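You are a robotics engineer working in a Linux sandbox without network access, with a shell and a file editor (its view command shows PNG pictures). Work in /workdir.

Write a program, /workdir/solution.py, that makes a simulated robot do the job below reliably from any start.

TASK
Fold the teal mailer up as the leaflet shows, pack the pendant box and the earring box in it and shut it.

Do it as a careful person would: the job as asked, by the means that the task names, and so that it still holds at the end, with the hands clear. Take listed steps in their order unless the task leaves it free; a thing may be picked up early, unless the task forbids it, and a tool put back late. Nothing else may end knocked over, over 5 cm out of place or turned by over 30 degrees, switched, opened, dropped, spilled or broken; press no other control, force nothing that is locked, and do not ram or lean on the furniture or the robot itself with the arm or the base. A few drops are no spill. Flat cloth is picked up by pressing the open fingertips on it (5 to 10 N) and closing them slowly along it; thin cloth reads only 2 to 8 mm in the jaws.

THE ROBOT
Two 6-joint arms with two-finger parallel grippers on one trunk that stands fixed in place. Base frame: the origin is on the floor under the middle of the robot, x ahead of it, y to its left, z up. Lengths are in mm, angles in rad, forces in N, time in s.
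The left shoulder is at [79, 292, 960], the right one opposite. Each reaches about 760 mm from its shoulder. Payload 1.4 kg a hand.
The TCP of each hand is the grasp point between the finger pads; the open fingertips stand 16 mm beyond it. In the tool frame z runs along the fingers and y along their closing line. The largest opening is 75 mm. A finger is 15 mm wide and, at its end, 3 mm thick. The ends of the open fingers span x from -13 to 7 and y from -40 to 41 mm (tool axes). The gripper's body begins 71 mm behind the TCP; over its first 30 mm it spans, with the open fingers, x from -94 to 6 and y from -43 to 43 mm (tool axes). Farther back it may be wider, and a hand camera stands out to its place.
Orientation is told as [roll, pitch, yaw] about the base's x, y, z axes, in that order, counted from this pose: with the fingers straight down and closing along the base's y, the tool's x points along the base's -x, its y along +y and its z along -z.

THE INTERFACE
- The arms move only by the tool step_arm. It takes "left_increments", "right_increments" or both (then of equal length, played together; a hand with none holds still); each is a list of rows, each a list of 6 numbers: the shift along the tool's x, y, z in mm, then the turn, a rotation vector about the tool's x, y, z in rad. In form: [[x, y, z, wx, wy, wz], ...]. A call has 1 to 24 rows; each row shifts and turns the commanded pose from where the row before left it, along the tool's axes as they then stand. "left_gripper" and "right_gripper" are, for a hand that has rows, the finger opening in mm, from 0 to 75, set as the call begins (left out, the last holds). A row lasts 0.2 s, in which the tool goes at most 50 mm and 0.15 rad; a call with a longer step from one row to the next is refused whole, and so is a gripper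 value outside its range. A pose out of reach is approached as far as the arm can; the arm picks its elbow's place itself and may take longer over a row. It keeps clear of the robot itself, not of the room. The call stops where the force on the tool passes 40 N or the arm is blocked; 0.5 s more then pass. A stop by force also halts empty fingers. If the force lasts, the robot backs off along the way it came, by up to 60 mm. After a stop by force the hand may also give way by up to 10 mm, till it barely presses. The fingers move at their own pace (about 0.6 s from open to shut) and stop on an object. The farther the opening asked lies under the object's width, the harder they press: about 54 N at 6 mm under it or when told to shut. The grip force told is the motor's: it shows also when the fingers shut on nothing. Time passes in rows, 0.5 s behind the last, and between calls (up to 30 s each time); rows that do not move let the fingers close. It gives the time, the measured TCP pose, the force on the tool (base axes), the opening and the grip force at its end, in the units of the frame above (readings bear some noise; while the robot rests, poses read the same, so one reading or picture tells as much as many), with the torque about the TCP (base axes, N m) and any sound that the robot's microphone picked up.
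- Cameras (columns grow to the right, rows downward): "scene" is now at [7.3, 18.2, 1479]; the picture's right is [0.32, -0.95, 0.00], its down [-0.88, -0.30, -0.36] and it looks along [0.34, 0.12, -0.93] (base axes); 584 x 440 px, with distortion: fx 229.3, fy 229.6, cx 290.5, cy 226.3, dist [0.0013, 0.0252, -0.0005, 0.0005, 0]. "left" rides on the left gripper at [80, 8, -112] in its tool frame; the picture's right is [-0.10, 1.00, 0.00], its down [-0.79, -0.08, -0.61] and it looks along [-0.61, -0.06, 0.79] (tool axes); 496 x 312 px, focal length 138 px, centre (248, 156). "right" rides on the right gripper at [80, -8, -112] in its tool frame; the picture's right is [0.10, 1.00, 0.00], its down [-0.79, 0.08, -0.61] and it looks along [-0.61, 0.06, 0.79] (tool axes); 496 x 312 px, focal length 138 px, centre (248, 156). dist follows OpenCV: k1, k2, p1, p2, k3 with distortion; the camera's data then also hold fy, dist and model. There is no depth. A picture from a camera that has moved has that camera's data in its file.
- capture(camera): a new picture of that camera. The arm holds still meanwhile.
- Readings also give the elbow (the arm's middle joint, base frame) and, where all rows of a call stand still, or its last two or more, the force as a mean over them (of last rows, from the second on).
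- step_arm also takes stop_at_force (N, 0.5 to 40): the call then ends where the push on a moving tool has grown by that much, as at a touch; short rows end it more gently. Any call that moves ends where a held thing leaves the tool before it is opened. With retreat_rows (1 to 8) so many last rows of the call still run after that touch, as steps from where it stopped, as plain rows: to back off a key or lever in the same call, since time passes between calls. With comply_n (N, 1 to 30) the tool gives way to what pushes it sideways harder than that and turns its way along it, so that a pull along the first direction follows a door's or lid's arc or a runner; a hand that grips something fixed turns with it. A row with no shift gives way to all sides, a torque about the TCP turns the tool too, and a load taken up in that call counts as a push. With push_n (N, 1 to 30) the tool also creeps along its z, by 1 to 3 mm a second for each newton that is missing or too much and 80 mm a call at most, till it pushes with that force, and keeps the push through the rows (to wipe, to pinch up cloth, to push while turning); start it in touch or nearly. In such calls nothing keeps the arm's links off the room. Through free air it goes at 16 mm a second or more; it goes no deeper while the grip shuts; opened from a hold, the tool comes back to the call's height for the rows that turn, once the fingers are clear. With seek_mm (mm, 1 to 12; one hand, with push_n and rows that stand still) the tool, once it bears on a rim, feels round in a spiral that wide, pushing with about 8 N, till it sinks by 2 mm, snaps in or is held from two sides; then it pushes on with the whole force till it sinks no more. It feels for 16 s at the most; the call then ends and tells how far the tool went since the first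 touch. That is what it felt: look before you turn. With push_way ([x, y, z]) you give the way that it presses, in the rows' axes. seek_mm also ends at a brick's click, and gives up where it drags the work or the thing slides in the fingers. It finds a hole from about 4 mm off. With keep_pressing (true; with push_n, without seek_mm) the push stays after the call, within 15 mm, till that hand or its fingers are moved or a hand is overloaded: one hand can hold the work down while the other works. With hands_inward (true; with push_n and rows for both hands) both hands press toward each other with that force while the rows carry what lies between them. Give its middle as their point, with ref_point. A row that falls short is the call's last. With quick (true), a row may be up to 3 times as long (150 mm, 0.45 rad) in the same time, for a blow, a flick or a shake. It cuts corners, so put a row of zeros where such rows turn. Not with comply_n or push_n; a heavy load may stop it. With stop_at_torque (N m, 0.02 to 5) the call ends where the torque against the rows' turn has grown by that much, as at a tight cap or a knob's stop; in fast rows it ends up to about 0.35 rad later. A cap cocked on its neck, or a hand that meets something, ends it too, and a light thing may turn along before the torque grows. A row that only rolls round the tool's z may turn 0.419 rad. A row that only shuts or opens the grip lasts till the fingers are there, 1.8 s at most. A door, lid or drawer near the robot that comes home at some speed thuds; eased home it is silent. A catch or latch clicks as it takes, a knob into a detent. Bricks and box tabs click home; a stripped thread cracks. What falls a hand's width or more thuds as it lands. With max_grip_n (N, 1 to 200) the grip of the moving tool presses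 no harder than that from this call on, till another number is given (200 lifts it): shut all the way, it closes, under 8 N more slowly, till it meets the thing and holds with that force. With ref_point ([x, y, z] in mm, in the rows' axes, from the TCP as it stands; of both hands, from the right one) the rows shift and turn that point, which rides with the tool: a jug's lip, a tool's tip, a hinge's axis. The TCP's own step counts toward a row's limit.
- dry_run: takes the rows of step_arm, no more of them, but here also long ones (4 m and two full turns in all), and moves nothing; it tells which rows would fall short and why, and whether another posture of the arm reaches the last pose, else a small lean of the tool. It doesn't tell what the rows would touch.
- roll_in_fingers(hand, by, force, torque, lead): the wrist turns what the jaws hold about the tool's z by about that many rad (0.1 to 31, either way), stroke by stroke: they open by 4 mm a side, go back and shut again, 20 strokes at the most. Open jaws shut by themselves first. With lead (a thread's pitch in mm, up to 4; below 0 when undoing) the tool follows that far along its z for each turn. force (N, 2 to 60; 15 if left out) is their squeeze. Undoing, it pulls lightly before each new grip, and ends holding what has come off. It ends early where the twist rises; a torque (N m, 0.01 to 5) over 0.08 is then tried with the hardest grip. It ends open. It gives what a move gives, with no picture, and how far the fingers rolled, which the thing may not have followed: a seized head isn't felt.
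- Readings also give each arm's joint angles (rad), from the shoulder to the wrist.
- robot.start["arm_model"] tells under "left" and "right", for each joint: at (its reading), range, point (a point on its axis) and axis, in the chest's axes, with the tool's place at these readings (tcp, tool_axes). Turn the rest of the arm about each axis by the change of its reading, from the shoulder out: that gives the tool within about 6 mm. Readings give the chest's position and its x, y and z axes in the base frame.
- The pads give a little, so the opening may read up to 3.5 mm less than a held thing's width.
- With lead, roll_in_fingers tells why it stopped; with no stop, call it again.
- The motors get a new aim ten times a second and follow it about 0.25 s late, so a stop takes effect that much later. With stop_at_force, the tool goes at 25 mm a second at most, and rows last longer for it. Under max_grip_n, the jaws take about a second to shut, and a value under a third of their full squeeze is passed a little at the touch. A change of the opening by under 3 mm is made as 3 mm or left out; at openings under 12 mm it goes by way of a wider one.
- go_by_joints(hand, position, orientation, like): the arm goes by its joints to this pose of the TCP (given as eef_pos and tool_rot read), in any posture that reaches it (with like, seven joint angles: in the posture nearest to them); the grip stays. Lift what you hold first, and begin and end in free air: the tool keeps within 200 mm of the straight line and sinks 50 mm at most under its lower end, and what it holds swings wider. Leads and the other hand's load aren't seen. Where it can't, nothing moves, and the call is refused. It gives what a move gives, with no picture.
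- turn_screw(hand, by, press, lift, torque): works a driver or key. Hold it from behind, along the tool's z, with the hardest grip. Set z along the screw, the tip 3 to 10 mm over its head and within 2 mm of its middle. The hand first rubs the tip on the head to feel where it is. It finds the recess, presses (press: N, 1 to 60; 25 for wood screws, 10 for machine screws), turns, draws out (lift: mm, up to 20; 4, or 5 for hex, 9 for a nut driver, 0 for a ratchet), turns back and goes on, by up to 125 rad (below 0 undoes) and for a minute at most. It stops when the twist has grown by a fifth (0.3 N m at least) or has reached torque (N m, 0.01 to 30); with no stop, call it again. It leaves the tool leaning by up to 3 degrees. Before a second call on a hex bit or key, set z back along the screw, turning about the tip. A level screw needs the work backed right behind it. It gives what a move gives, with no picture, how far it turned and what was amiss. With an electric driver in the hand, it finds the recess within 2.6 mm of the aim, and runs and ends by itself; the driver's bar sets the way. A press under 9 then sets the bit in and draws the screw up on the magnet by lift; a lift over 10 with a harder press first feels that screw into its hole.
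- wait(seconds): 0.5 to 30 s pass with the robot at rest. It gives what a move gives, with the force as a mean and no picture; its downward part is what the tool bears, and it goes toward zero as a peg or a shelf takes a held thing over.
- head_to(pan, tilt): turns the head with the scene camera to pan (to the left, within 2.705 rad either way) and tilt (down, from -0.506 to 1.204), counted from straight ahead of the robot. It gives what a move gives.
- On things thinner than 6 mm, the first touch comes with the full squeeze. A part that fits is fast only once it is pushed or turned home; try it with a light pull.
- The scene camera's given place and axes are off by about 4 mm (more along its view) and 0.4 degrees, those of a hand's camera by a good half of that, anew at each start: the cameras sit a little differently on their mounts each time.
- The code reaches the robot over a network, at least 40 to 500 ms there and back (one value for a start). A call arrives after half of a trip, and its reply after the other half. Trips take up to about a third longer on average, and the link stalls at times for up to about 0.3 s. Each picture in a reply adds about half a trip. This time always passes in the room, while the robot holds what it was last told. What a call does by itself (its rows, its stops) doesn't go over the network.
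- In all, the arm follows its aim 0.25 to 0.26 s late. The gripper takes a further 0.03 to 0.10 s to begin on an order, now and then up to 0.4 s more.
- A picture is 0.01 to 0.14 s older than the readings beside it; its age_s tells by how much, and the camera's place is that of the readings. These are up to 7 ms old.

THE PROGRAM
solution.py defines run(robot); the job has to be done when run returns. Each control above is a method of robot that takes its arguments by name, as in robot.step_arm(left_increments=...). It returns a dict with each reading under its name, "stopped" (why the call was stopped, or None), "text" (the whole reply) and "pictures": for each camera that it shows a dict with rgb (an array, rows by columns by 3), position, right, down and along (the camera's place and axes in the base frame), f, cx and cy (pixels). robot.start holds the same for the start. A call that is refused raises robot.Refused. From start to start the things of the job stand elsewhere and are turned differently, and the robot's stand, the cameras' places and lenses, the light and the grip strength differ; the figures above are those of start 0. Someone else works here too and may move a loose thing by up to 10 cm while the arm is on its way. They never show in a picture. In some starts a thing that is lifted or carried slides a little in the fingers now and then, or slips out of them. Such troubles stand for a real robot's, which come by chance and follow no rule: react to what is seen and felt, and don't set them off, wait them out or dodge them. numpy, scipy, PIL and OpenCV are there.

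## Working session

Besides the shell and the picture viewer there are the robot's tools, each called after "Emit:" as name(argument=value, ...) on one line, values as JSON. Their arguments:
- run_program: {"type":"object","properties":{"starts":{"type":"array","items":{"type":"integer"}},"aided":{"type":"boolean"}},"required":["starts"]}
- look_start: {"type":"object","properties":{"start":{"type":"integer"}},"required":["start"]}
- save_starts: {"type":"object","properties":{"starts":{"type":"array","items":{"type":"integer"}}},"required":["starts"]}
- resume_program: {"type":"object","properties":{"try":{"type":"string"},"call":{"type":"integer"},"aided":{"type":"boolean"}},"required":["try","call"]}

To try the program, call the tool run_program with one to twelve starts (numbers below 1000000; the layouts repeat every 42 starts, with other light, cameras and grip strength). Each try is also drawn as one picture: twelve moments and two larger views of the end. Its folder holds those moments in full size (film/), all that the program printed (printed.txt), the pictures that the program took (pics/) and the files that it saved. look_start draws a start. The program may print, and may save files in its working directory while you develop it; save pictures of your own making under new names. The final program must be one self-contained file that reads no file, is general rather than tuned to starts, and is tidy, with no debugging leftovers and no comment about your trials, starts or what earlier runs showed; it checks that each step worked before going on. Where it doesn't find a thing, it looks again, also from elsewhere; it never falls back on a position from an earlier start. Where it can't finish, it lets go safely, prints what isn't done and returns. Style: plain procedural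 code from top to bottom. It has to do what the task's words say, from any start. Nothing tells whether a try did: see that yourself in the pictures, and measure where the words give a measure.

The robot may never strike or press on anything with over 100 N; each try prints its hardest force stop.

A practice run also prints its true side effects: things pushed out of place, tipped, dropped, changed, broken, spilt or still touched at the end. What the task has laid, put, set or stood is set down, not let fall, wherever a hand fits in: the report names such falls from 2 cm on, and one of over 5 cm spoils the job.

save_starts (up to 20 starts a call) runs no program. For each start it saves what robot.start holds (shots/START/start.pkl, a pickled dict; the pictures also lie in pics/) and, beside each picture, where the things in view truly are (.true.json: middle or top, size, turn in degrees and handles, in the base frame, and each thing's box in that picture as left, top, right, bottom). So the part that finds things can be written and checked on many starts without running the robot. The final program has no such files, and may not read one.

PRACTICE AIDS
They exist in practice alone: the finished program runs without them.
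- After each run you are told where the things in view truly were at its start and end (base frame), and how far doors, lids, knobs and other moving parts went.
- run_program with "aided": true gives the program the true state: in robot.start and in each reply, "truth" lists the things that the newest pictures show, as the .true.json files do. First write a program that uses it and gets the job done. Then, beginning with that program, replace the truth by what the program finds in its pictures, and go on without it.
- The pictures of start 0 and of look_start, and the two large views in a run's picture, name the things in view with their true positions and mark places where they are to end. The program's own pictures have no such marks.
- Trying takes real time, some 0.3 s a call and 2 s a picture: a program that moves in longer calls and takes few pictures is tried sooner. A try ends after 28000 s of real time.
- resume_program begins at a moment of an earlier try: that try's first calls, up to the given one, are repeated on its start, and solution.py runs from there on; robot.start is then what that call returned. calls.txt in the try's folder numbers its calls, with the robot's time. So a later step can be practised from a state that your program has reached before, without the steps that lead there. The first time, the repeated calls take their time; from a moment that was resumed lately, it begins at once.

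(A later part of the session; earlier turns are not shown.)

```bash
cd /workdir && cat vision.py
```

```text
from motion import *
from scipy.optimize import least_squares


# ---------------------------------------------------------------- seeing the mailer

def rim_samples():
    """Points along the panels' borders: panel, place, direction, and whether the card is cut there rather than creased."""
    rows = []
    for i, outline in enumerate(OUTLINE):
        for a, b in zip(outline, np.roll(outline, -1, 0)):
            count = int(np.linalg.norm(b - a) / 6)
            for p in a + (b - a) * (np.arange(count)[:, None] + 0.5) / max(count, 1):
                x, y, _ = flat = apply(FLAT[i], [*p, 0])
                joined = [j for j in range(len(NAMES)) if i == PARENT[j] or j == PARENT[i]]
                creased = any(depth_in(NAMES[j], apply(inv(FLAT[j]), flat)) > -0.2 for j in joined)
                if not (abs(x) < 13 and y < -110 or abs(x) > 220 and abs(y) < 13):
                    rows.append((i, *p, *unit(b - a), not creased))
    rows = np.array(rows)
    return rows[:, 0].astype(int), rows[:, 1:3], rows[:, 3:5], rows[:, 5] > 0


def face_samples():
    grid = np.mgrid[3.5:190:14, -91:92:14].reshape(2, -1).T
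    rows = [(i, *p) for i, name in enumerate(NAMES) for p in grid - [94 * (i == 0), 0] if depth_in(name, p) > 3]
    return np.array(rows)[:, 0].astype(int), np.c_[np.array(rows)[:, 1:], np.zeros(len(rows))]


RIM_PANEL, RIM_PLACE, RIM_WAY, RIM_CUT = rim_samples()
FACE_PANEL, FACE_PLACE = face_samples()


def project(view, camera, points):
    p = apply(inv(camera), points)
    return np.where(p[..., 2:] > 15, p[..., :2] / np.maximum(p[..., 2:], 1) * view['f'] + view['centre'], -999)


def rays(view, camera, pixels):
    xy = (pixels - view['centre']) / view['f']
    return unit(np.concatenate([xy, np.ones_like(xy[..., :1])], -1) @ camera[:3, :3].T)


def sample(image, pixels):
    """The picture's values at these pixels; zero outside it."""
    flat = np.asarray(pixels, np.float32).reshape(-1, 2)
    padded = np.resize(flat, (len(flat) // 1000 + 1, 1000, 2))
    values = cv2.remap(image, padded, None, cv2.INTER_LINEAR)
    return values.reshape((-1,) + image.shape[2:])[:len(flat)].reshape(pixels.shape[:-1] + image.shape[2:])


def camera_of(view, x=None):
    """Where the camera truly stood, by the estimate x."""
    x = S['x'] if x is None else x
    name = view['name']
    seat = x[..., ARM[name] + 9 * (name in HANDS):][..., :6]
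    seat = view['seat'] @ pose(Rotation.from_rotvec(np.radians(seat[..., 3:])).as_matrix(), seat[..., :3])
    return calibrated(name, view['q'], x)[..., 5, :, :] @ seat if name in HANDS else seat


def prepare(name, picture):
    """A picture made ready for measuring: its colours, how teal each pixel is, and where the robot does not hide the room."""
    rgb, f, centre = picture['rgb'], picture['f'], np.array([picture['cx'], picture['cy']])
    if 'dist' in picture:
        given, wanted = (np.array([[f, 0, centre[0]], [0, fy, centre[1]], [0, 0, 1]]) for fy in (picture['fy'], f))
        rgb = cv2.undistort(rgb, given, np.array(picture['dist']), None, wanted)
    colour = cv2.GaussianBlur(rgb.astype(np.float32), (0, 0), 0.6)
    red, green, blue = np.moveaxis(colour, 2, 0)
    teal = np.clip((np.minimum(green, 0.5 * (green + blue)) - red) / (colour.mean(2) + 14) * 3.5 - 0.45, 0, 1)
    told = pose(np.array([picture['right'], picture['down'], picture['along']]).T, picture['position'])
    view = dict(name=name, f=f, centre=centre - 0.5, colour=colour, teal=teal, seat=told)
    if name in HANDS:
        seat = S['seat'].setdefault(name, inv(forward(name, S['q'][name])) @ told)
        S['q'][name] = inverse(name, told @ inv(seat))
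        view.update(q=S['q'][name], seat=seat)
    camera = camera_of(view)
    way = rays(view, camera, np.moveaxis(np.mgrid[1.5:rgb.shape[0]:4, 1.5:rgb.shape[1]:4][::-1], 0, 2))
    hidden = np.zeros(way.shape[:2], bool)
    for hand in HANDS:
        centres, radii, _ = body(hand, S['q'][hand], S['reply'][hand + '_width'])
        far = np.linalg.norm(centres - camera[:3, 3], axis=1)
        seen = far > radii + 40 * (hand == name)
        wide = np.arcsin((radii[seen] + (1.5 if hand == name else 7)) / (far[seen] + 7)) + 2.5 / f
        hidden |= (way @ unit(centres - camera[:3, 3])[seen].T > np.cos(wide)).any(2)
    view['open'] = cv2.resize((~hidden).astype(np.float32), rgb.shape[1::-1])
    view['open'][:3] = view['open'][-3:] = view['open'][:, :3] = view['open'][:, -3:] = 0
    return view


def first_hit(frames, eye, way):
    """For rays (K, n, 3) from the eye into K shapes: which panel each meets first, and how far off (inf for none)."""
    back = inv(frames).astype(np.float32)
    start = apply(back, eye.astype(np.float32)).astype(np.float32)[:, :, None]
    way = way.astype(np.float32)[:, None] @ np.swapaxes(back[..., :3, :3], -1, -2)
    far = -start[..., 2] / (way[..., 2] + 1e-9)
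    lines = BORDER.astype(np.float32)
    outside = ((start[..., :2] + far[..., None] * way[..., :2]) @ np.swapaxes(lines[..., :2], 1, 2) + lines[:, None, :, 2]).max(-1)
    far = np.where((outside < 1.2) & (far > 0), far, np.inf)
    return far.argmin(1), far.min(1)


def rim_in_view(view, camera, frames, chosen):
    """The chosen rim samples of K shapes as the camera sees them: their place on the panel, pixel, outward direction,
    weight (zero where hidden or not to be made out) and whether more card lies beyond them."""
    F, eye = frames[:, RIM_PANEL[chosen]], camera[:3, 3]
    place, way = RIM_PLACE[chosen], RIM_WAY[chosen]
    along = (F[..., :3, :2] @ way[:, :, None])[..., 0]
    side = np.sign(((eye - F[..., :3, 3]) * F[..., :3, 2]).sum(-1))
    normal, outward = F[..., :3, 2] * side[..., None], np.cross(along, F[..., :3, 2])
    points = (F[..., :3, :2] @ place[:, :, None])[..., 0] + F[..., :3, 3] + CARD * normal
    pixel = project(view, camera, points)
    step, aside = project(view, camera, points + along) - pixel, project(view, camera, points + outward) - pixel
    out = unit(step[..., ::-1] * [1, -1])
    across = (aside * out).sum(-1)
    out *= np.sign(across)[..., None]
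    far = np.linalg.norm(points - eye, axis=-1)
    within, beyond = (first_hit(frames, eye, rays(view, camera, pixel + reach * out)) for reach in (-2.5, 2 + 2.5 * view['f'] / far[..., None]))
    seen = (within[0] == RIM_PANEL[chosen]) & (beyond[1] > far - np.where(RIM_CUT[chosen], 3, 14)) & (beyond[0] != RIM_PANEL[chosen]) | (
        (within[0] == RIM_PANEL[chosen]) & np.isinf(beyond[1]))
    inner = np.isfinite(beyond[1])
    alike = np.abs((frames[np.arange(len(frames))[:, None], beyond[0], :3, 2] * normal).sum(-1)) > 0.9
    cut_shows = RIM_CUT[chosen] & ((outward * (eye - points)).sum(-1) / far * 3 * view['f'] / far > 0.9)
    seen &= (~inner | ~alike | cut_shows) & (np.abs(across) > 0.15) & (sample(view['open'], pixel) > 0.9)
    weight = seen * np.minimum(np.linalg.norm(step, axis=-1) * 1.2, 1) * np.where(inner & ~cut_shows, 0.5, 1)
    return np.concatenate([place + 0 * side[..., None], CARD * side[..., None]], -1), pixel, out, weight, inner


def edge_marks(view, pixel, out, inner, reach):
    """How much the picture looks like the card's edge at each half pixel within reach of these pixels."""
    steps = np.arange(-reach - 2, reach + 2.1, 0.5)
    at = pixel[..., None, :] + steps[:, None] * out[..., None, :]
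    aside = 1.3 * out[..., None, ::-1] * [1, -1]
    colour, teal = (sample(view[key], at + aside) + sample(view[key], at - aside) for key in ('colour', 'teal'))
    change = np.linalg.norm(colour[..., 6:-2, :] - colour[..., 2:-6, :], axis=-1)
    change /= change + 0.3 * colour[..., :-8, 1] + 25
    return 1.5 * change * teal[..., :-8] / 2 * (1 - np.minimum(teal[..., 7:-1], teal[..., 8:]) / 2 * np.where(inner, 0.25, 0.9)[..., None])


def fit(views, x, P):
    """The estimate and its covariance after fitting the card's edges in these views; x and P are those before."""
    start, tight, doubt = x, np.linalg.inv(P), P
    everything = np.arange(len(RIM_PANEL))
    for trust in (0.002, 0.01, 0.05, 0.25, 1, 1):
        tried = x + np.vstack([np.zeros(SIZE), 0.02 * np.eye(SIZE)])
        frames = panels(tried)
        rows = []
        for view in views:
            cameras = camera_of(view, tried)
            place, pixel, out, weight, inner = (a[0] for a in rim_in_view(view, cameras[0], frames[:1], everything))
            seen = weight > 0
            F = frames[:, RIM_PANEL[seen]]
            points = (F[..., :3, :3] @ place[seen, :, None])[..., 0] + F[..., :3, 3]
            pixels = project(view, cameras, points)
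            J = ((pixels[1:] - pixels[0]) * out[seen]).sum(-1).T / 0.02
            spread = np.sqrt(((J @ doubt) * J).sum(1) + 1.5)
            reach = int(np.clip(2.5 * spread.max(initial=0), 4, 26))
            steps = np.arange(-reach, reach + 0.1, 0.5)
            marks = edge_marks(view, pixel[seen], out[seen], inner[seen], reach)
            best = (marks * np.exp(-0.2 * (steps / spread[:, None]) ** 2)).argmax(1)
            near = np.maximum(marks - 0.75 * marks[np.arange(len(best)), best, None], 0) * (np.abs(steps - steps[best, None]) < 1.6)
            found = np.clip((marks[np.arange(len(best)), best] - 0.15) / 0.25, 0, 1)
            noise = 0.5 + 0.6 * view['f'] / np.linalg.norm(points[0] - cameras[0, :3, 3], axis=1)
            rows.append(np.c_[J, near @ steps / (near.sum(1) + 1e-9), weight[seen], found, noise, RIM_PANEL[seen]])
        rows = np.vstack(rows)
        J, (miss, weight, found, noise, owner) = rows[:, :SIZE], rows[:, SIZE:].T
        left = miss * 0
        for _ in range(5):
            agree = found / (1 + (left / (1.2 * noise * trust ** -0.25)) ** 2) ** 2
            weighted = J.T * (trust * weight * agree / (2.5 * noise) ** 2)
            doubt = np.linalg.inv(tight + weighted @ J)
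            step = doubt @ (weighted @ miss - tight @ (x - start))
            left = miss - J @ step
        x = x + step
    owner = owner.astype(int)
    return x, doubt, np.bincount(owner, weight, len(NAMES)), np.bincount(owner, weight * found * (np.abs(left) < 1.6 * noise), len(NAMES))


# The estimate's doubt at the start, what is added to it from look to look, and the outline of an open finger.
ARM_DOUBT = [1, 1.5, 1.5, 4, 2, 3, 12, 10, 6, 1.6, 1.6, 3, 0.25, 0.25, 0.25, *[0] * 6]
DOUBT = np.array([15, 15, 4, *[0.3] * 19, *ARM_DOUBT, *ARM_DOUBT, 3, 3, 5, 0.4, 0.4, 0.4])
ARM_WANDER = [*[0.03] * 6, *[0.1] * 3, *[0] * 6, 0.15, 0.25, 0.3, 0.45, 0.35, 0.35]
WANDER = np.array([2.5, 2.5, 1.0, *[1.5] * 16, 0.1, 0.2, 0.2, *ARM_WANDER, *ARM_WANDER, *[0] * 6])
PLAY = [ARM[hand] + k for hand in HANDS for k in range(15, 21)]
FINGER_LINES = np.array([[(-36.5, 38.1, -26), (-9.8, 37.5, 9.7)], [(6, 40.5, 11.1), (6, 44.8, -12.9)], [(6, 44.8, -12.9), (6, 58.9, -46.3)]])


def pictures(names=('left', 'right', 'scene')):
    return [prepare(name, S['robot'].capture(camera=name)['pictures'][name]) for name in names]


def seat_camera(view):
    """Take a hand camera's true seat from the outline of the open fingers."""
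    part = ARM[view['name']] + np.arange(9, 15)
    lines = np.vstack([FINGER_LINES, FINGER_LINES[:, ::-1] * [1, -1, 1]])
    points = np.concatenate(np.linspace(lines[:, 0], lines[:, 1], 8)[1:-1])
    ahead = points + np.tile(unit(lines[:, 1] - lines[:, 0]), (6, 1))

    def seen(seat, points):
        return project(view, view['seat'] @ twist(np.r_[seat[:3], np.radians(seat[3:])]), points)

    seat = np.zeros(6)
    for reach in (6, 4, 3):
        pixel = seen(seat, points)
        out = unit((seen(seat, ahead) - pixel)[:, ::-1] * [1, -1])
        steps = np.arange(-reach - 1, reach + 1.1, 0.25)
        light = sample(view['colour'], pixel[:, None] + steps[:, None] * out[:, None]).mean(-1)
        rise, steps = light[:, 8:] - light[:, :-8], steps[4:-4]
        near = np.maximum(rise - 0.6 * rise.max(1, keepdims=True), 0) * (np.abs(steps - steps[rise.argmax(1), None]) < 1.6)
        edge = pixel + (near @ steps / (near.sum(1) + 1e-9))[:, None] * out
        weight = np.clip((rise.max(1) - 15) / 25, 0, 1)
        found = least_squares(lambda s: np.r_[((seen(s, points) - edge) * out).sum(1) * weight / 0.6, s / DOUBT[part]], seat, loss='soft_l1')
        seat = found.x
    return part, seat, np.linalg.inv(found.jac.T @ found.jac)


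def family(name):
    """A panel and all that hang on it."""
    return [name] + [n for child in NAMES if BLANK[child][0] == name for n in family(child)]


def covered(name, x):
    """Whether this flap is out of sight for good: an ear in a rolled wall, or a flap of the shut lid."""
    if 'ear' in name:
        return x[[SLOT[part] for part in family(name.split()[0] + ' outer wall')]].sum() > 250
    return BLANK[name][0] == 'lid' and x[SLOT['lid']] > 82


def varied(x, names, figures):
    shapes = np.tile(x[:22], (len(figures), 1))
    shapes[:, [SLOT[name] for name in names]] = figures
    return shapes


def locate(views, x, reach):
    """The mailer's place, within reach (mm, mm, degrees) of x, at which its panels cover the most teal."""
    def judge(figures):
        F = panels(x)[FACE_PANEL[::3]]
        points = apply(mailer(figures) @ inv(mailer(x)), (F[:, :3, :3] @ FACE_PLACE[::3, :, None])[..., 0] + F[:, :3, 3])
        return sum(sample(cover, project(view, camera_of(view, x), points)).mean(1) for view, cover in zip(views, covers))

    covers = [cv2.GaussianBlur((view['teal'] - 0.6) * view['open'] * (2 if view['name'] == 'scene' else 1), (0, 0), 2) for view in views]
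    return np.r_[search(x[:3] - reach, x[:3] + reach, judge, int(500 + np.prod(reach) / 1000), 9)[0], x[3:]]


def scan(views, x, names):
    """The angles of these creases at which the card's edges best match those in the pictures."""
    chosen = np.flatnonzero(np.isin(RIM_PANEL, [INDEX[n] for name in names for n in family(name)]))
    chosen = chosen[::len(chosen) // 70 + 1]
    before = x[[SLOT[name] for name in names]]

    def judge(figures):
        frames = panels(varied(x, names, figures))
        marks = -0.02 * np.abs(figures - before).sum(1) - np.maximum(TABLE - 4 - card_points(frames)[..., 2].min(1), 0)
        for view in views:
            _, pixel, out, weight, inner = rim_in_view(view, camera_of(view, x), frames, chosen)
            marks += (weight * (np.minimum(edge_marks(view, pixel, out, inner, 1.5).max(-1), 0.55) - 0.25)).sum(1)
        return marks

    best = search([-8] * len(names), [150] * len(names), judge, 90 * len(names) ** 2, 2 * len(names), before)[0]
    return np.r_[varied(x, names, best[None])[0], x[22:]]


def estimate(views, loose=(), otherwise=None):
    """Bring the estimate up to date. The loose creases have been worked on and may stand anywhere;
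    otherwise tells where creases would stand if the last step has failed."""
    def merit(result):
        return (result[3] - 0.4 * result[2]).sum()

    def widened(names, by):
        return P + np.diag(np.isin(np.arange(SIZE), [SLOT[name] for name in names]) * by ** 2)

    x, P = S['x'].copy(), S['P'].copy()
    x[PLAY] = P[PLAY] = P[:, PLAY] = 0
    P += np.diag(WANDER ** 2)
    P = widened([*loose, *(otherwise or ())], 8)
    best = fit(views, x, P)
    for reach in ([50, 50, 20], [130, 130, 50]):
        if best[3].sum() < (0.6 if reach[0] < 100 else 0.45) * best[2].sum() + 5:
            P = widened(['x', 'y', 'yaw', 'tilt'], 5)
            best = max(best, fit(views, x, P), fit(views, locate(views, x, np.array(reach)), P), key=merit)
    if otherwise:
        failed = np.r_[varied(best[0], list(otherwise), [list(otherwise.values())])[0], x[22:]]
        failed = fit(views, np.r_[scan(views, failed, [name for name in otherwise if 'top' not in name])], P)
        best = max(best, failed, key=merit)
    for name in NAMES[1:]:
        if 'top' not in name and not covered(name, best[0]) and (name in loose or best[3][INDEX[name]] < 0.45 * best[2][INDEX[name]] - 1.5):
            names = [name, name.replace('outer', 'inner')][:1 + ('outer' in name)]
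            found = scan(views, best[0], names)
            if np.abs(found - best[0]).max() > 4:
                P = widened(names, 8)
                best = max(best, fit(views, np.r_[found[:22], x[22:]], P), key=merit)
    S['x'], S['P'], S['seen'], S['matched'] = best
    S['x'][[SLOT[name] for name in NAMES[1:] if covered(name, S['x'])]] = 90
```

```bash
cd /workdir && sed -n 1,380p ops.py
```

```text
from things import *


# ---------------------------------------------------------------- holding and sliding the card

FINGERTIP = np.array([(x, y, 0) for x in (-6, 6) for y in (-2.6, 2.6)])
ELASTIC = 14.5  # degrees that a crease bends before it takes a set
SIDE_WALLS = family('left outer wall') + family('right outer wall') + [name for name in NAMES if 'ear' in name]
STRIP = {'left': ((-150, -30), (-106, 30)), 'right': ((106, -30), (150, 30))}
CLAMP, PROP = ((-90, -55), (90, -48)), ((-90, 52), (90, 70))
PIN = 44  # the opening of fingers that pin the card
SET = 0.625  # the share of a further bend that stays


def short(n): return ''.join(w[0] for w in n.split())


def look(*loose, by=HANDS, otherwise=None):
    estimate(pictures((*by, 'scene')), loose, otherwise)
    report(loose)


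def look_again(hand):
    """With a hand about to touch the card: correct the estimate, and make sure that the card is still where it was."""
    before = S['x'][:3].copy()
    look(by=[hand])
    if np.linalg.norm((S['x'][:3] - before) * [1, 1, 2]) > 25:
        raise Trouble('the mailer has been moved')


def lead(R, direction):
    """How far the fingertips stand out from their middle in this direction."""
    return (FINGERTIP @ np.swapaxes(R[..., :3, :3], -1, -2) * np.asarray(direction)[..., None, :]).sum(-1).max(-1)


def set_after(bent):
    """Where a crease comes to rest after it was bent so far."""
    return SET * (bent - ELASTIC)


def pause(seconds):
    drive({hand: S['aim'][hand] for hand in HANDS}, rest=int(5 * seconds))


def home(hand):
    return pose(stance(-35 * SIDE[hand]), [300, 320 * SIDE[hand], 970])


def let_go(hand):
    """Take a holding hand off the card."""
    if S['hold'].pop(hand, None) is not None:
        clamped = S['opening'][hand] == 0
        move(hand, S['goal'][hand][0], speed=20, grip=24 if clamped else None, max_grip_n=200)
        move(hand, shift(0, 0, 14) @ S['goal'][hand][0] @ shift(0, 0, -35 if clamped else -20), speed=25)


def park(hand):
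    let_go(hand)
    if np.linalg.norm((S['goal'][hand][0] - home(hand))[:3, 3]) > 5:
        travel(hand, home(hand))


def approach(hand, path, opening):
    """Bring a hand to the start of a path; the other goes home if it is idle and stands in the way."""
    let_go(hand)
    if other(hand) not in S['hold'] and arm_gap(hand, joints_for(hand, path), S['q'][other(hand)]).min() < 30:
        park(other(hand))
    travel(hand, path[0], opening)


def overlook(hand, point, away=130, unlike=()):
    """Point the open hand at a place, in a stance unlike those given."""
    R = stances(2500, 50)
    paths = pose(R, point - away * R[:, :3, 2])[:, None]
    cost = sum((3 * np.exp(np.trace(T[:3, :3].T @ R[:, :3, :3], axis1=1, axis2=2) - 2) for T in unlike), 2 * R[:, 2, 2])
    approach(hand, paths[rate(hand, paths, 75, None, cost, S['q'][other(hand)], ()).argmax()], 75)
    return where(hand)


def lying():
    """The panels that lie flat on the table."""
    return [name for name, frame in zip(NAMES, panels(shape({'tilt': 0}))) if frame[2, 2] > 0.996 and frame[2, 3] < TABLE + 8]


def rolled(side):
    return angle(side + ' outer wall') > 78 and raised(side + ' inner wall') > 160


def perch(side):
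    """The stretch of a rolled wall's top on which the mailer can be pinned."""
    return (-91 * SIDE[side], -22), (-91 * SIDE[side], 22)


def pin_paths(contacts, shapes):
    """The half open fingers come down to these poses in the mailer's frame and stay there through these shapes."""
    contact = mailer(shapes) @ contacts[:, None]
    return np.concatenate([shift(0, 0, 14) @ contact[:, :1] @ shift(0, 0, -15), contact], 1)


def plan_pin(hand, spots, shapes, beside=None, apart=None, loads=None):
    """The best way to pin the card within spots (low, high), clear of these shapes and of the other arm's joints meanwhile.
    loads are places and forces in the mailer's frame that are not to turn it."""
    shapes, flat, high = np.vstack([shape(), shapes]), lying(), spots in map(perch, HANDS)
    beside = None if beside is None else np.vstack([beside[:1], beside[:1], beside])

    def contacts(figures):
        yaw = 180 * np.round(figures[:, 0] / 180) if high else figures[:, 0]
        R = stance(yaw, yaw, figures[:, 1])
        return pose(R, np.c_[figures[:, 2:], 2 * CARD + (63 + 0 * yaw if high else lead(R, [0, 0, -1]))])

    def judge(figures):
        paths, spot = pin_paths(contacts(figures), shapes), np.c_[figures[:, 2:], 0 * figures[:, 0]]
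        tips = apply(contacts(figures), [[0, -PIN / 2, 0], [0, PIN / 2, 0]])
        inside = np.max([depth_in(name, apply(inv(FLAT[INDEX[name]]), tips)) for name in flat], 0).min(1)
        cost = 0.05 * np.abs(figures[:, 1]) + (0.5 * np.maximum(np.abs(figures[:, 1]) - 22, 0) if high else np.maximum(11 - inside, 0))
        cost += np.maximum(20 + PIN / 2 - inland(paths[..., :3, 3]).min(1), 0)
        if apart is None:
            cost += 0.03 * np.abs(figures[:, 2:] - np.mean(spots, 0)).sum(1)
        else:
            cost += 0.15 * np.maximum(200 - np.linalg.norm(figures[:, 2:] - apart, axis=1), 0)
        if loads is not None:
            cost += 0.03 * np.maximum(np.abs(np.cross(loads[0] - spot[:, None], loads[1])[..., 2]).max(1) - 240, 0)
        return rate(hand, paths, PIN, np.vstack([shape(), shapes]), cost, beside, SIDE_WALLS if high else flat)

    figures, mark = search([-220, -50, *spots[0]], [220, 50, *spots[1]], judge, 200 if high else 800, 3 if high else 6)
    return mark, contacts(figures[None])[0]


def pin(hand, place, force):
    """Pin the card with two fingertips at this pose in its frame."""
    approach(hand, pin_paths(place[None], shape()[None])[0], PIN)
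    look_again(hand)
    contact = mailer() @ place
    settle(hand, shift(0, 0, 6) @ contact, tries=1)
    asked = min(force, 10)
    move(hand, [contact] * 3, [[0, 0, 0], [0, 0, -3], [0, 0, -asked]], speed=8)
    for _ in range(3):
        felt = S['reply'][hand + '_force']
        if felt[2] > force - 3 or np.linalg.norm(felt) > force + 3:
            break
        asked = min(asked + 0.85 * (force - felt[2]), 1.3 * force)
        move(hand, contact, [0, 0, -asked], speed=8)
    S['hold'][hand] = place
    S['x'][19:22] = 0
    debug('pin', hand, described(where(hand)), S['reply'][hand + '_force'])


def plan_clamp(hand, shapes, beside=None):
    """The best way to take the front wall between the fingers, clear of these shapes and of the other arm's joints meanwhile."""
    shapes = np.vstack([shape(), shape(), shapes])
    beside = None if beside is None else np.vstack([beside[:1], beside[:1], beside])

    def contacts(figures):
        way, slant, along = figures.T
        local = shift(63, along) @ turn(2, slant) @ shift(-30) @ turn(1, -90) @ turn(2, 90 * np.sign(way))
        return inv(mailer()) @ panel('front wall') @ local

    def judge(figures):
        paths = mailer(shapes) @ contacts(figures)[:, None]
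        paths[:, 0] = paths[:, 0] @ shift(0, 0, -48)
        cost = 0.03 * np.abs(figures[:, 1]) + 0.3 * np.maximum(26 - np.abs(figures[:, 2]), 0)
        return rate(hand, paths, 24, shapes, cost, beside, ['front wall'])

    figures, mark = search([-1, -45, -65], [1, 45, 65], judge, 200, 4)
    return mark, contacts(figures[None])[0]


def clamp(hand, place):
    """Hold the finished tray by its front wall."""
    approach(hand, np.array([mailer() @ place @ shift(0, 0, -48), mailer() @ place]), 24)
    look_again(hand)
    contact = mailer() @ place
    settle(hand, contact @ shift(0, 0, -40))
    move(hand, contact, speed=10)
    move(hand, contact, grip=0, max_grip_n=40, rest=5)
    S['hold'][hand] = place
    debug('clamp', hand, described(where(hand)), S['reply'][hand + '_force'], S['reply'][hand + '_width'], S['reply'][hand + '_grasp_force'])
    if not 0.8 < S['reply'][hand + '_width'] < 6:
        raise Trouble('the %s hand missed the front wall' % hand)


def plan_prop(hand, shapes, beside=None):
    """The best way to set the shut fingers behind the back wall, clear of these shapes and of the other arm's joints meanwhile."""
    job = dict(panel='back wall', bends={'tilt': np.zeros(2)})
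    shapes = np.vstack([shape(), shapes])
    beside = None if beside is None else np.vstack([beside[:1], beside])

    def contacts(figures):
        return push_paths(job, np.c_[figures[:, :3], np.zeros((len(figures), 7)), figures[:, 3:]])

    def judge(figures):
        paths, flank = contacts(figures)
        cost = 0.6 * np.maximum(flank.max(1) - 2, 0) + 0.1 * np.abs(figures[:, 3])
        return rate(hand, paths[:, np.minimum(np.arange(len(shapes)), 1)], 0, shapes, cost, beside, ['back wall'])

    figures, mark = search([-180, -180, 0, -55, 75], [180, 180, 80, 55, 98], judge, 1500, 8)
    return mark, inv(mailer()) @ contacts(figures[None])[0][0, 1]


def prop(hand, place):
    """Keep the tray from sliding backward."""
    approach(hand, np.array([mailer() @ shift(0, 14) @ place, mailer() @ place]), 0)
    look_again(hand)
    settle(hand, mailer() @ shift(0, 8) @ place)
    move(hand, mailer() @ shift(0, -2) @ place, speed=5)
    S['hold'][hand] = place
    debug('prop', hand, described(where(hand)))


def still_holds(hand, places, shapes):
    """Whether this hand already holds the mailer in one of these places, clear of these shapes."""
    if hand not in S['hold']:
        return False
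    spot, q = S['hold'][hand][:2, 3], joints_for(hand, mailer(shapes) @ S['hold'][hand])
    there = any((np.abs(np.clip(spot, *spots) - spot) < 8).all() for spots in places)
    return there and room(hand, q, S['opening'][hand], shapes, NAMES) > 2


def toward(target, count=5, start=None):
    x = np.linspace(S['x'][:3] if start is None else start, target, count, axis=-2)
    return shape({'x': x[..., 0], 'y': x[..., 1], 'yaw': x[..., 2]})


def way_to(target, count=150):
    """A place to pass on the way to target (x, y, yaw), such that the card keeps off other things, and the room that leaves."""
    start = S['x'][:3]
    vias = start + RANDOM.uniform(0, 1, (count, 1)) * (target - start) + RANDOM.normal(0, [35, 35, 10], (count, 3))
    vias[0] = (start + target) / 2
    runs = np.concatenate([toward(vias), toward(target, start=vias)], 1)
    gone = np.cumsum(np.linalg.norm(np.diff(runs[..., :3], axis=1) * [1, 1, 3], axis=2), 1)
    free = (card_room(runs[:, 1:]) - np.minimum(card_room(shape()) + 0.2 * gone, 25)).min(1)
    best = np.argmax(np.minimum(free, 0) - 0.05 * gone[:, -1])
    return vias[best], free[best]


def slide(target, weight=9):
    """Slide the card to another place (x, y, yaw) under both hands."""
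    target = np.array(target, float)
    via, free = way_to(target)
    run = np.vstack([toward(via, 3), toward(target, 3, via)[1:]])
    spots = {hand: perch(hand) if rolled(hand) else ((-150, -105), (150, 205)) for hand in HANDS}
    first, right = plan_pin('right', spots['right'], run, apart=(-70, 40))
    second, left = plan_pin('left', spots['left'], run, joints_for('right', pin_paths(right[None], run)[0, 1:]), right[:2, 3])
    debug('slide', target, via, free, first, second)
    let_go('left')
    pin('right', right, weight)
    pin('left', left, weight)
    for place in (via, target, target, target):
        paths = {}
        for hand in HANDS:
            track = apply(mailer(toward(place)) @ inv(mailer()), where(hand)[:3, 3])
            track[:, 2] = S['goal'][hand][0][2, 3]
            pull = 0.4 * weight * unit(np.gradient(track, axis=0)) - [0, 0, weight]
            paths[hand] = aim_along(hand, pose(S['goal'][hand][0], track), pull)
        drive(paths, speed=14)
        S['x'][:3] = place
        look('x', 'y', 'yaw')
        if np.linalg.norm((S['x'][:3] - target) * [1, 1, 3]) < 15:
            break
    for hand in HANDS:
        S['goal'][hand] = pose(S['goal'][hand][0], [*where(hand)[:2, 3], S['goal'][hand][0][2, 3]]), S['goal'][hand][1]
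        let_go(hand)


# ---------------------------------------------------------------- lifting a flat flap

# For each flap that is lifted by a lever: how far out its edge lies, and the stretches of that edge where it may be gripped.
EDGES = {'front wall': (62.5, [(-74, -26), (26, 74)]), 'left lid wing': (54, [(-11, -4)]),
         'left inner wall': (67.7, [(-36, -27), (27, 36)]), 'right inner wall': (67.7, [(-36, -27), (27, 36)])}


def raised(name):
    """The angle of a flap; a wall top and its inner wall count as one."""
    return angle(name) + (angle(name.replace('inner wall', 'wall top')) if 'inner' in name else 0)


def lever_paths(name, figures):
    """The open hand comes down astride a flap and rolls over its inner fingertip. Gives the paths and the flap's angles."""
    length, stretches = EDGES[name]
    hinged = name.replace('inner wall', 'wall top')
    F, first, span = panel(hinged, shape({hinged: 0, 'tilt': 0})), max(raised(name), 0), min(length + 13, 74)
    along, way, pitch, late, to = figures.T
    along, way = np.interp(along, np.sort(np.r_[0:len(stretches), 1:len(stretches) + 1]), np.ravel(stretches)), np.sign(way)
    bent = np.radians(np.linspace(first, to, 7, axis=1))
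    x, z = length * np.cos(bent) + CARD * np.sin(bent) + span - length, length * np.sin(bent) - CARD * np.cos(bent) - CARD
    roll = np.degrees(np.arctan2(z, x) - np.clip(z[:, :1] - 4, 0, 9) / span)
    pitch = pitch[:, None] + (late - pitch)[:, None] * np.linspace(0, 1, 7) ** 2
    inner = F @ shift(length - span, along[:, None], CARD + 6 * np.abs(np.sin(np.radians(pitch))))
    arc = inner @ turn(1, -roll) @ shift(np.hypot(x, z) / 2) @ turn(0, pitch) @ stance(90 * way)[:, None]
    outer = shift(0, -way * span / 2, 0)
    touch = arc[:, 0] @ outer @ turn(0, -4 * way) @ inv(outer)
    landing = shift(*(7 * F[:3, 0])) @ touch
    return np.concatenate([np.stack([shift(0, 0, 25) @ landing, landing, touch], 1), arc], 1), outer[:, :3, 3], np.degrees(bent)


def plan_lever(hand, name):
    first = max(raised(name), 0)
    most = 50 if first < 6 else 60

    def judge(figures):
        paths, outer, bent = lever_paths(name, figures)
        along, way, pitch, late, to = figures.T
        cost = 0.3 * np.abs(pitch) + 0.1 * np.abs(late) + 0.3 * (most - to) + np.abs(along % 1 - 0.5)
        cost += np.maximum(14 - inland((paths[:, 1] @ shift(*outer.T))[:, :3, 3]), 0)
        shapes = shape({name: bent[np.argmax(to), [0, 0, 0, *range(7)]] - first + angle(name), 'tilt': 0})
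        return rate(hand, paths, 2 * abs(outer[0, 1]) + 1, shapes, cost)

    figures, mark = search((0, -1, -6, -30, min(first + 30, 50)), (len(EDGES[name][1]), 1, 6, 30, most), judge, 300, 5)
    return mark, hand, figures


def lever(name, hand, figures, weight=22):
    """Lift a flat flap with one hand: one fingertip pins the card down inside the crease,
    the other grips the flap's edge, and the hand rolls over the first."""
    path, outer, bent = (part[0] for part in lever_paths(name, figures[None]))
    span, down = 2 * abs(outer[1]), np.array([0, 0, -weight])
    approach(hand, path, span + 1)
    look_again(hand)
    path, outer, bent = (part[0] for part in lever_paths(name, figures[None]))
    above, landing, touch, arc = *path[:3], path[3:]
    inward, flat = unit((touch - landing)[:3, 3]), bent[0] < 6
    settle(hand, shift(0, 0, 7) @ landing)
    sunk = shift(0, 0, -1.5 * flat)
    move(hand, [sunk @ landing, shift(*(3 * inward)) @ sunk @ touch], speed=4)
    off = (where(hand) - touch)[:3, 3]
    arc = shift(*(off * [1, 1, 0])) @ arc
    move(hand, arc[0], bearing(arc[0], -outer * (0.3 if flat else 1), down), speed=6)
    for grip in EDGES[name][0] - 7 * ('inner' in name) + np.array([3.5, 0.4, -2.7]):
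        move(hand, arc[0], bearing(arc[0], -outer * (0.7 if flat else 1), down), grip=grip, max_grip_n=20, speed=3)
        if S['reply'][hand + '_grasp_force'] > 7:
            break
    widths = [S['reply'][hand + '_width'], S['reply'][hand + '_grasp_force']]
    loads = np.array([bearing(T, -outer, share * down + inward) for T, share in zip(arc, (1, 1, 1, 1, 0.9, 0.75, 0.6))])
    for part in (slice(1, 4), slice(4, 7)):
        move(hand, arc[part], loads[part], speed=6)
        widths += [S['reply'][hand + '_width'], S['reply'][hand + '_grasp_force']]
    debug('lever', hand, short(name), int(bent[-1]), off @ mailer()[:3, :3], np.array(widths), (where(hand) - arc[-1])[:3, 3] @ mailer()[:3, :3])
    move(hand, shift(0, 0, 5) @ arc[-1], grip=span + 1, max_grip_n=200, speed=12)
    move(hand, shift(0, 0, 20) @ arc[-1] @ shift(0, 0, -25), speed=20)
    rest = max(set_after(bent[-1] - 4), bent[0])
    S['x'][SLOT[name]] += rest - bent[0]
    look(name, by=[hand])


# ---------------------------------------------------------------- bending creases by pushing
# A job tells the panel to push, the spots on the flat blank where to push it and where to pin the mailer meanwhile,
# the run of the creases' angles (the first is the one to be set) and the force that they take.

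def spun(R, vectors):
    """Stances turned about the room's axes by rotation vectors in degrees."""
    turns = Rotation.from_rotvec(np.radians(vectors).reshape(-1, 3)).as_matrix().reshape(vectors.shape[:-1] + (3, 3))
    return pose(turns @ R[..., :3, :3], np.zeros(3))


def push_paths(job, figures):
    """Paths that lead the shut fingers against a panel's outer face through the job's shapes, from a place clear of it.
    Also gives how much nearer than their tips the fingers come to the panel farther back."""
    name, f = job['panel'], figures[:, None]
    frames = panel(name, shape(job['bends']))
    t = np.linspace(0, 1, len(frames))[:, None]
    spin = np.degrees(Rotation.from_matrix(frames[1:, :3, :3] @ np.swapaxes(frames[:-1, :3, :3], 1, 2)).as_rotvec())
    spin = np.cumsum(np.vstack([np.zeros(3), spin]), 0)
    R = spun(stance(f[..., 0], f[..., 1], f[..., 2]), f[..., 3:4] * spin + f[..., 4:7] * t + f[..., 7:10] * 4 * t * (1 - t))
    spots = f[..., 10:12] + np.minimum(job.get('soon', 1) * t, 1) * job.get('inward', (0, 0))
    spots = apply(inv(FLAT[INDEX[name]]), np.concatenate([spots, 0 * spots[..., :1]], -1))
    local = inv(frames) @ pose(R, (frames @ shift(spots[..., 0], spots[..., 1]))[..., :3, 3])
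    balls = hand_balls(0)[:42]
    centres = apply(local, balls[:, :3])
    outside = np.maximum(-depth_in(name, centres), 0) * (np.arange(len(balls)) >= 6)
    depth = np.where(outside < balls[:, 3], centres[..., 2] + CARD + np.sqrt(np.maximum(balls[:, 3] ** 2 - outside ** 2, 0)), 0)
    paths = frames @ shift(0, 0, -depth.max(-1)) @ local
    entry = mailer()[:3, :3] @ job['entry'] if 'entry' in job else -12 * frames[0, :3, 2]
    paths = np.concatenate([shift(*entry) @ paths[:, :1], paths], 1)
    sunk = np.maximum(TABLE + 1 - 3 * paths[..., 2, 2] + lead(paths, [0, 0, -1]) - paths[..., 2, 3], 0)
    paths[..., 2, 3] += sunk
    return paths, np.maximum((depth - 0.1 * balls[:, 2]).max(-1) - depth[..., :6].max(-1), sunk[:, 1:])


def push_forces(job):
    """The forces along a push; a flap that is met at its edge is also pressed toward its crease at first."""
```

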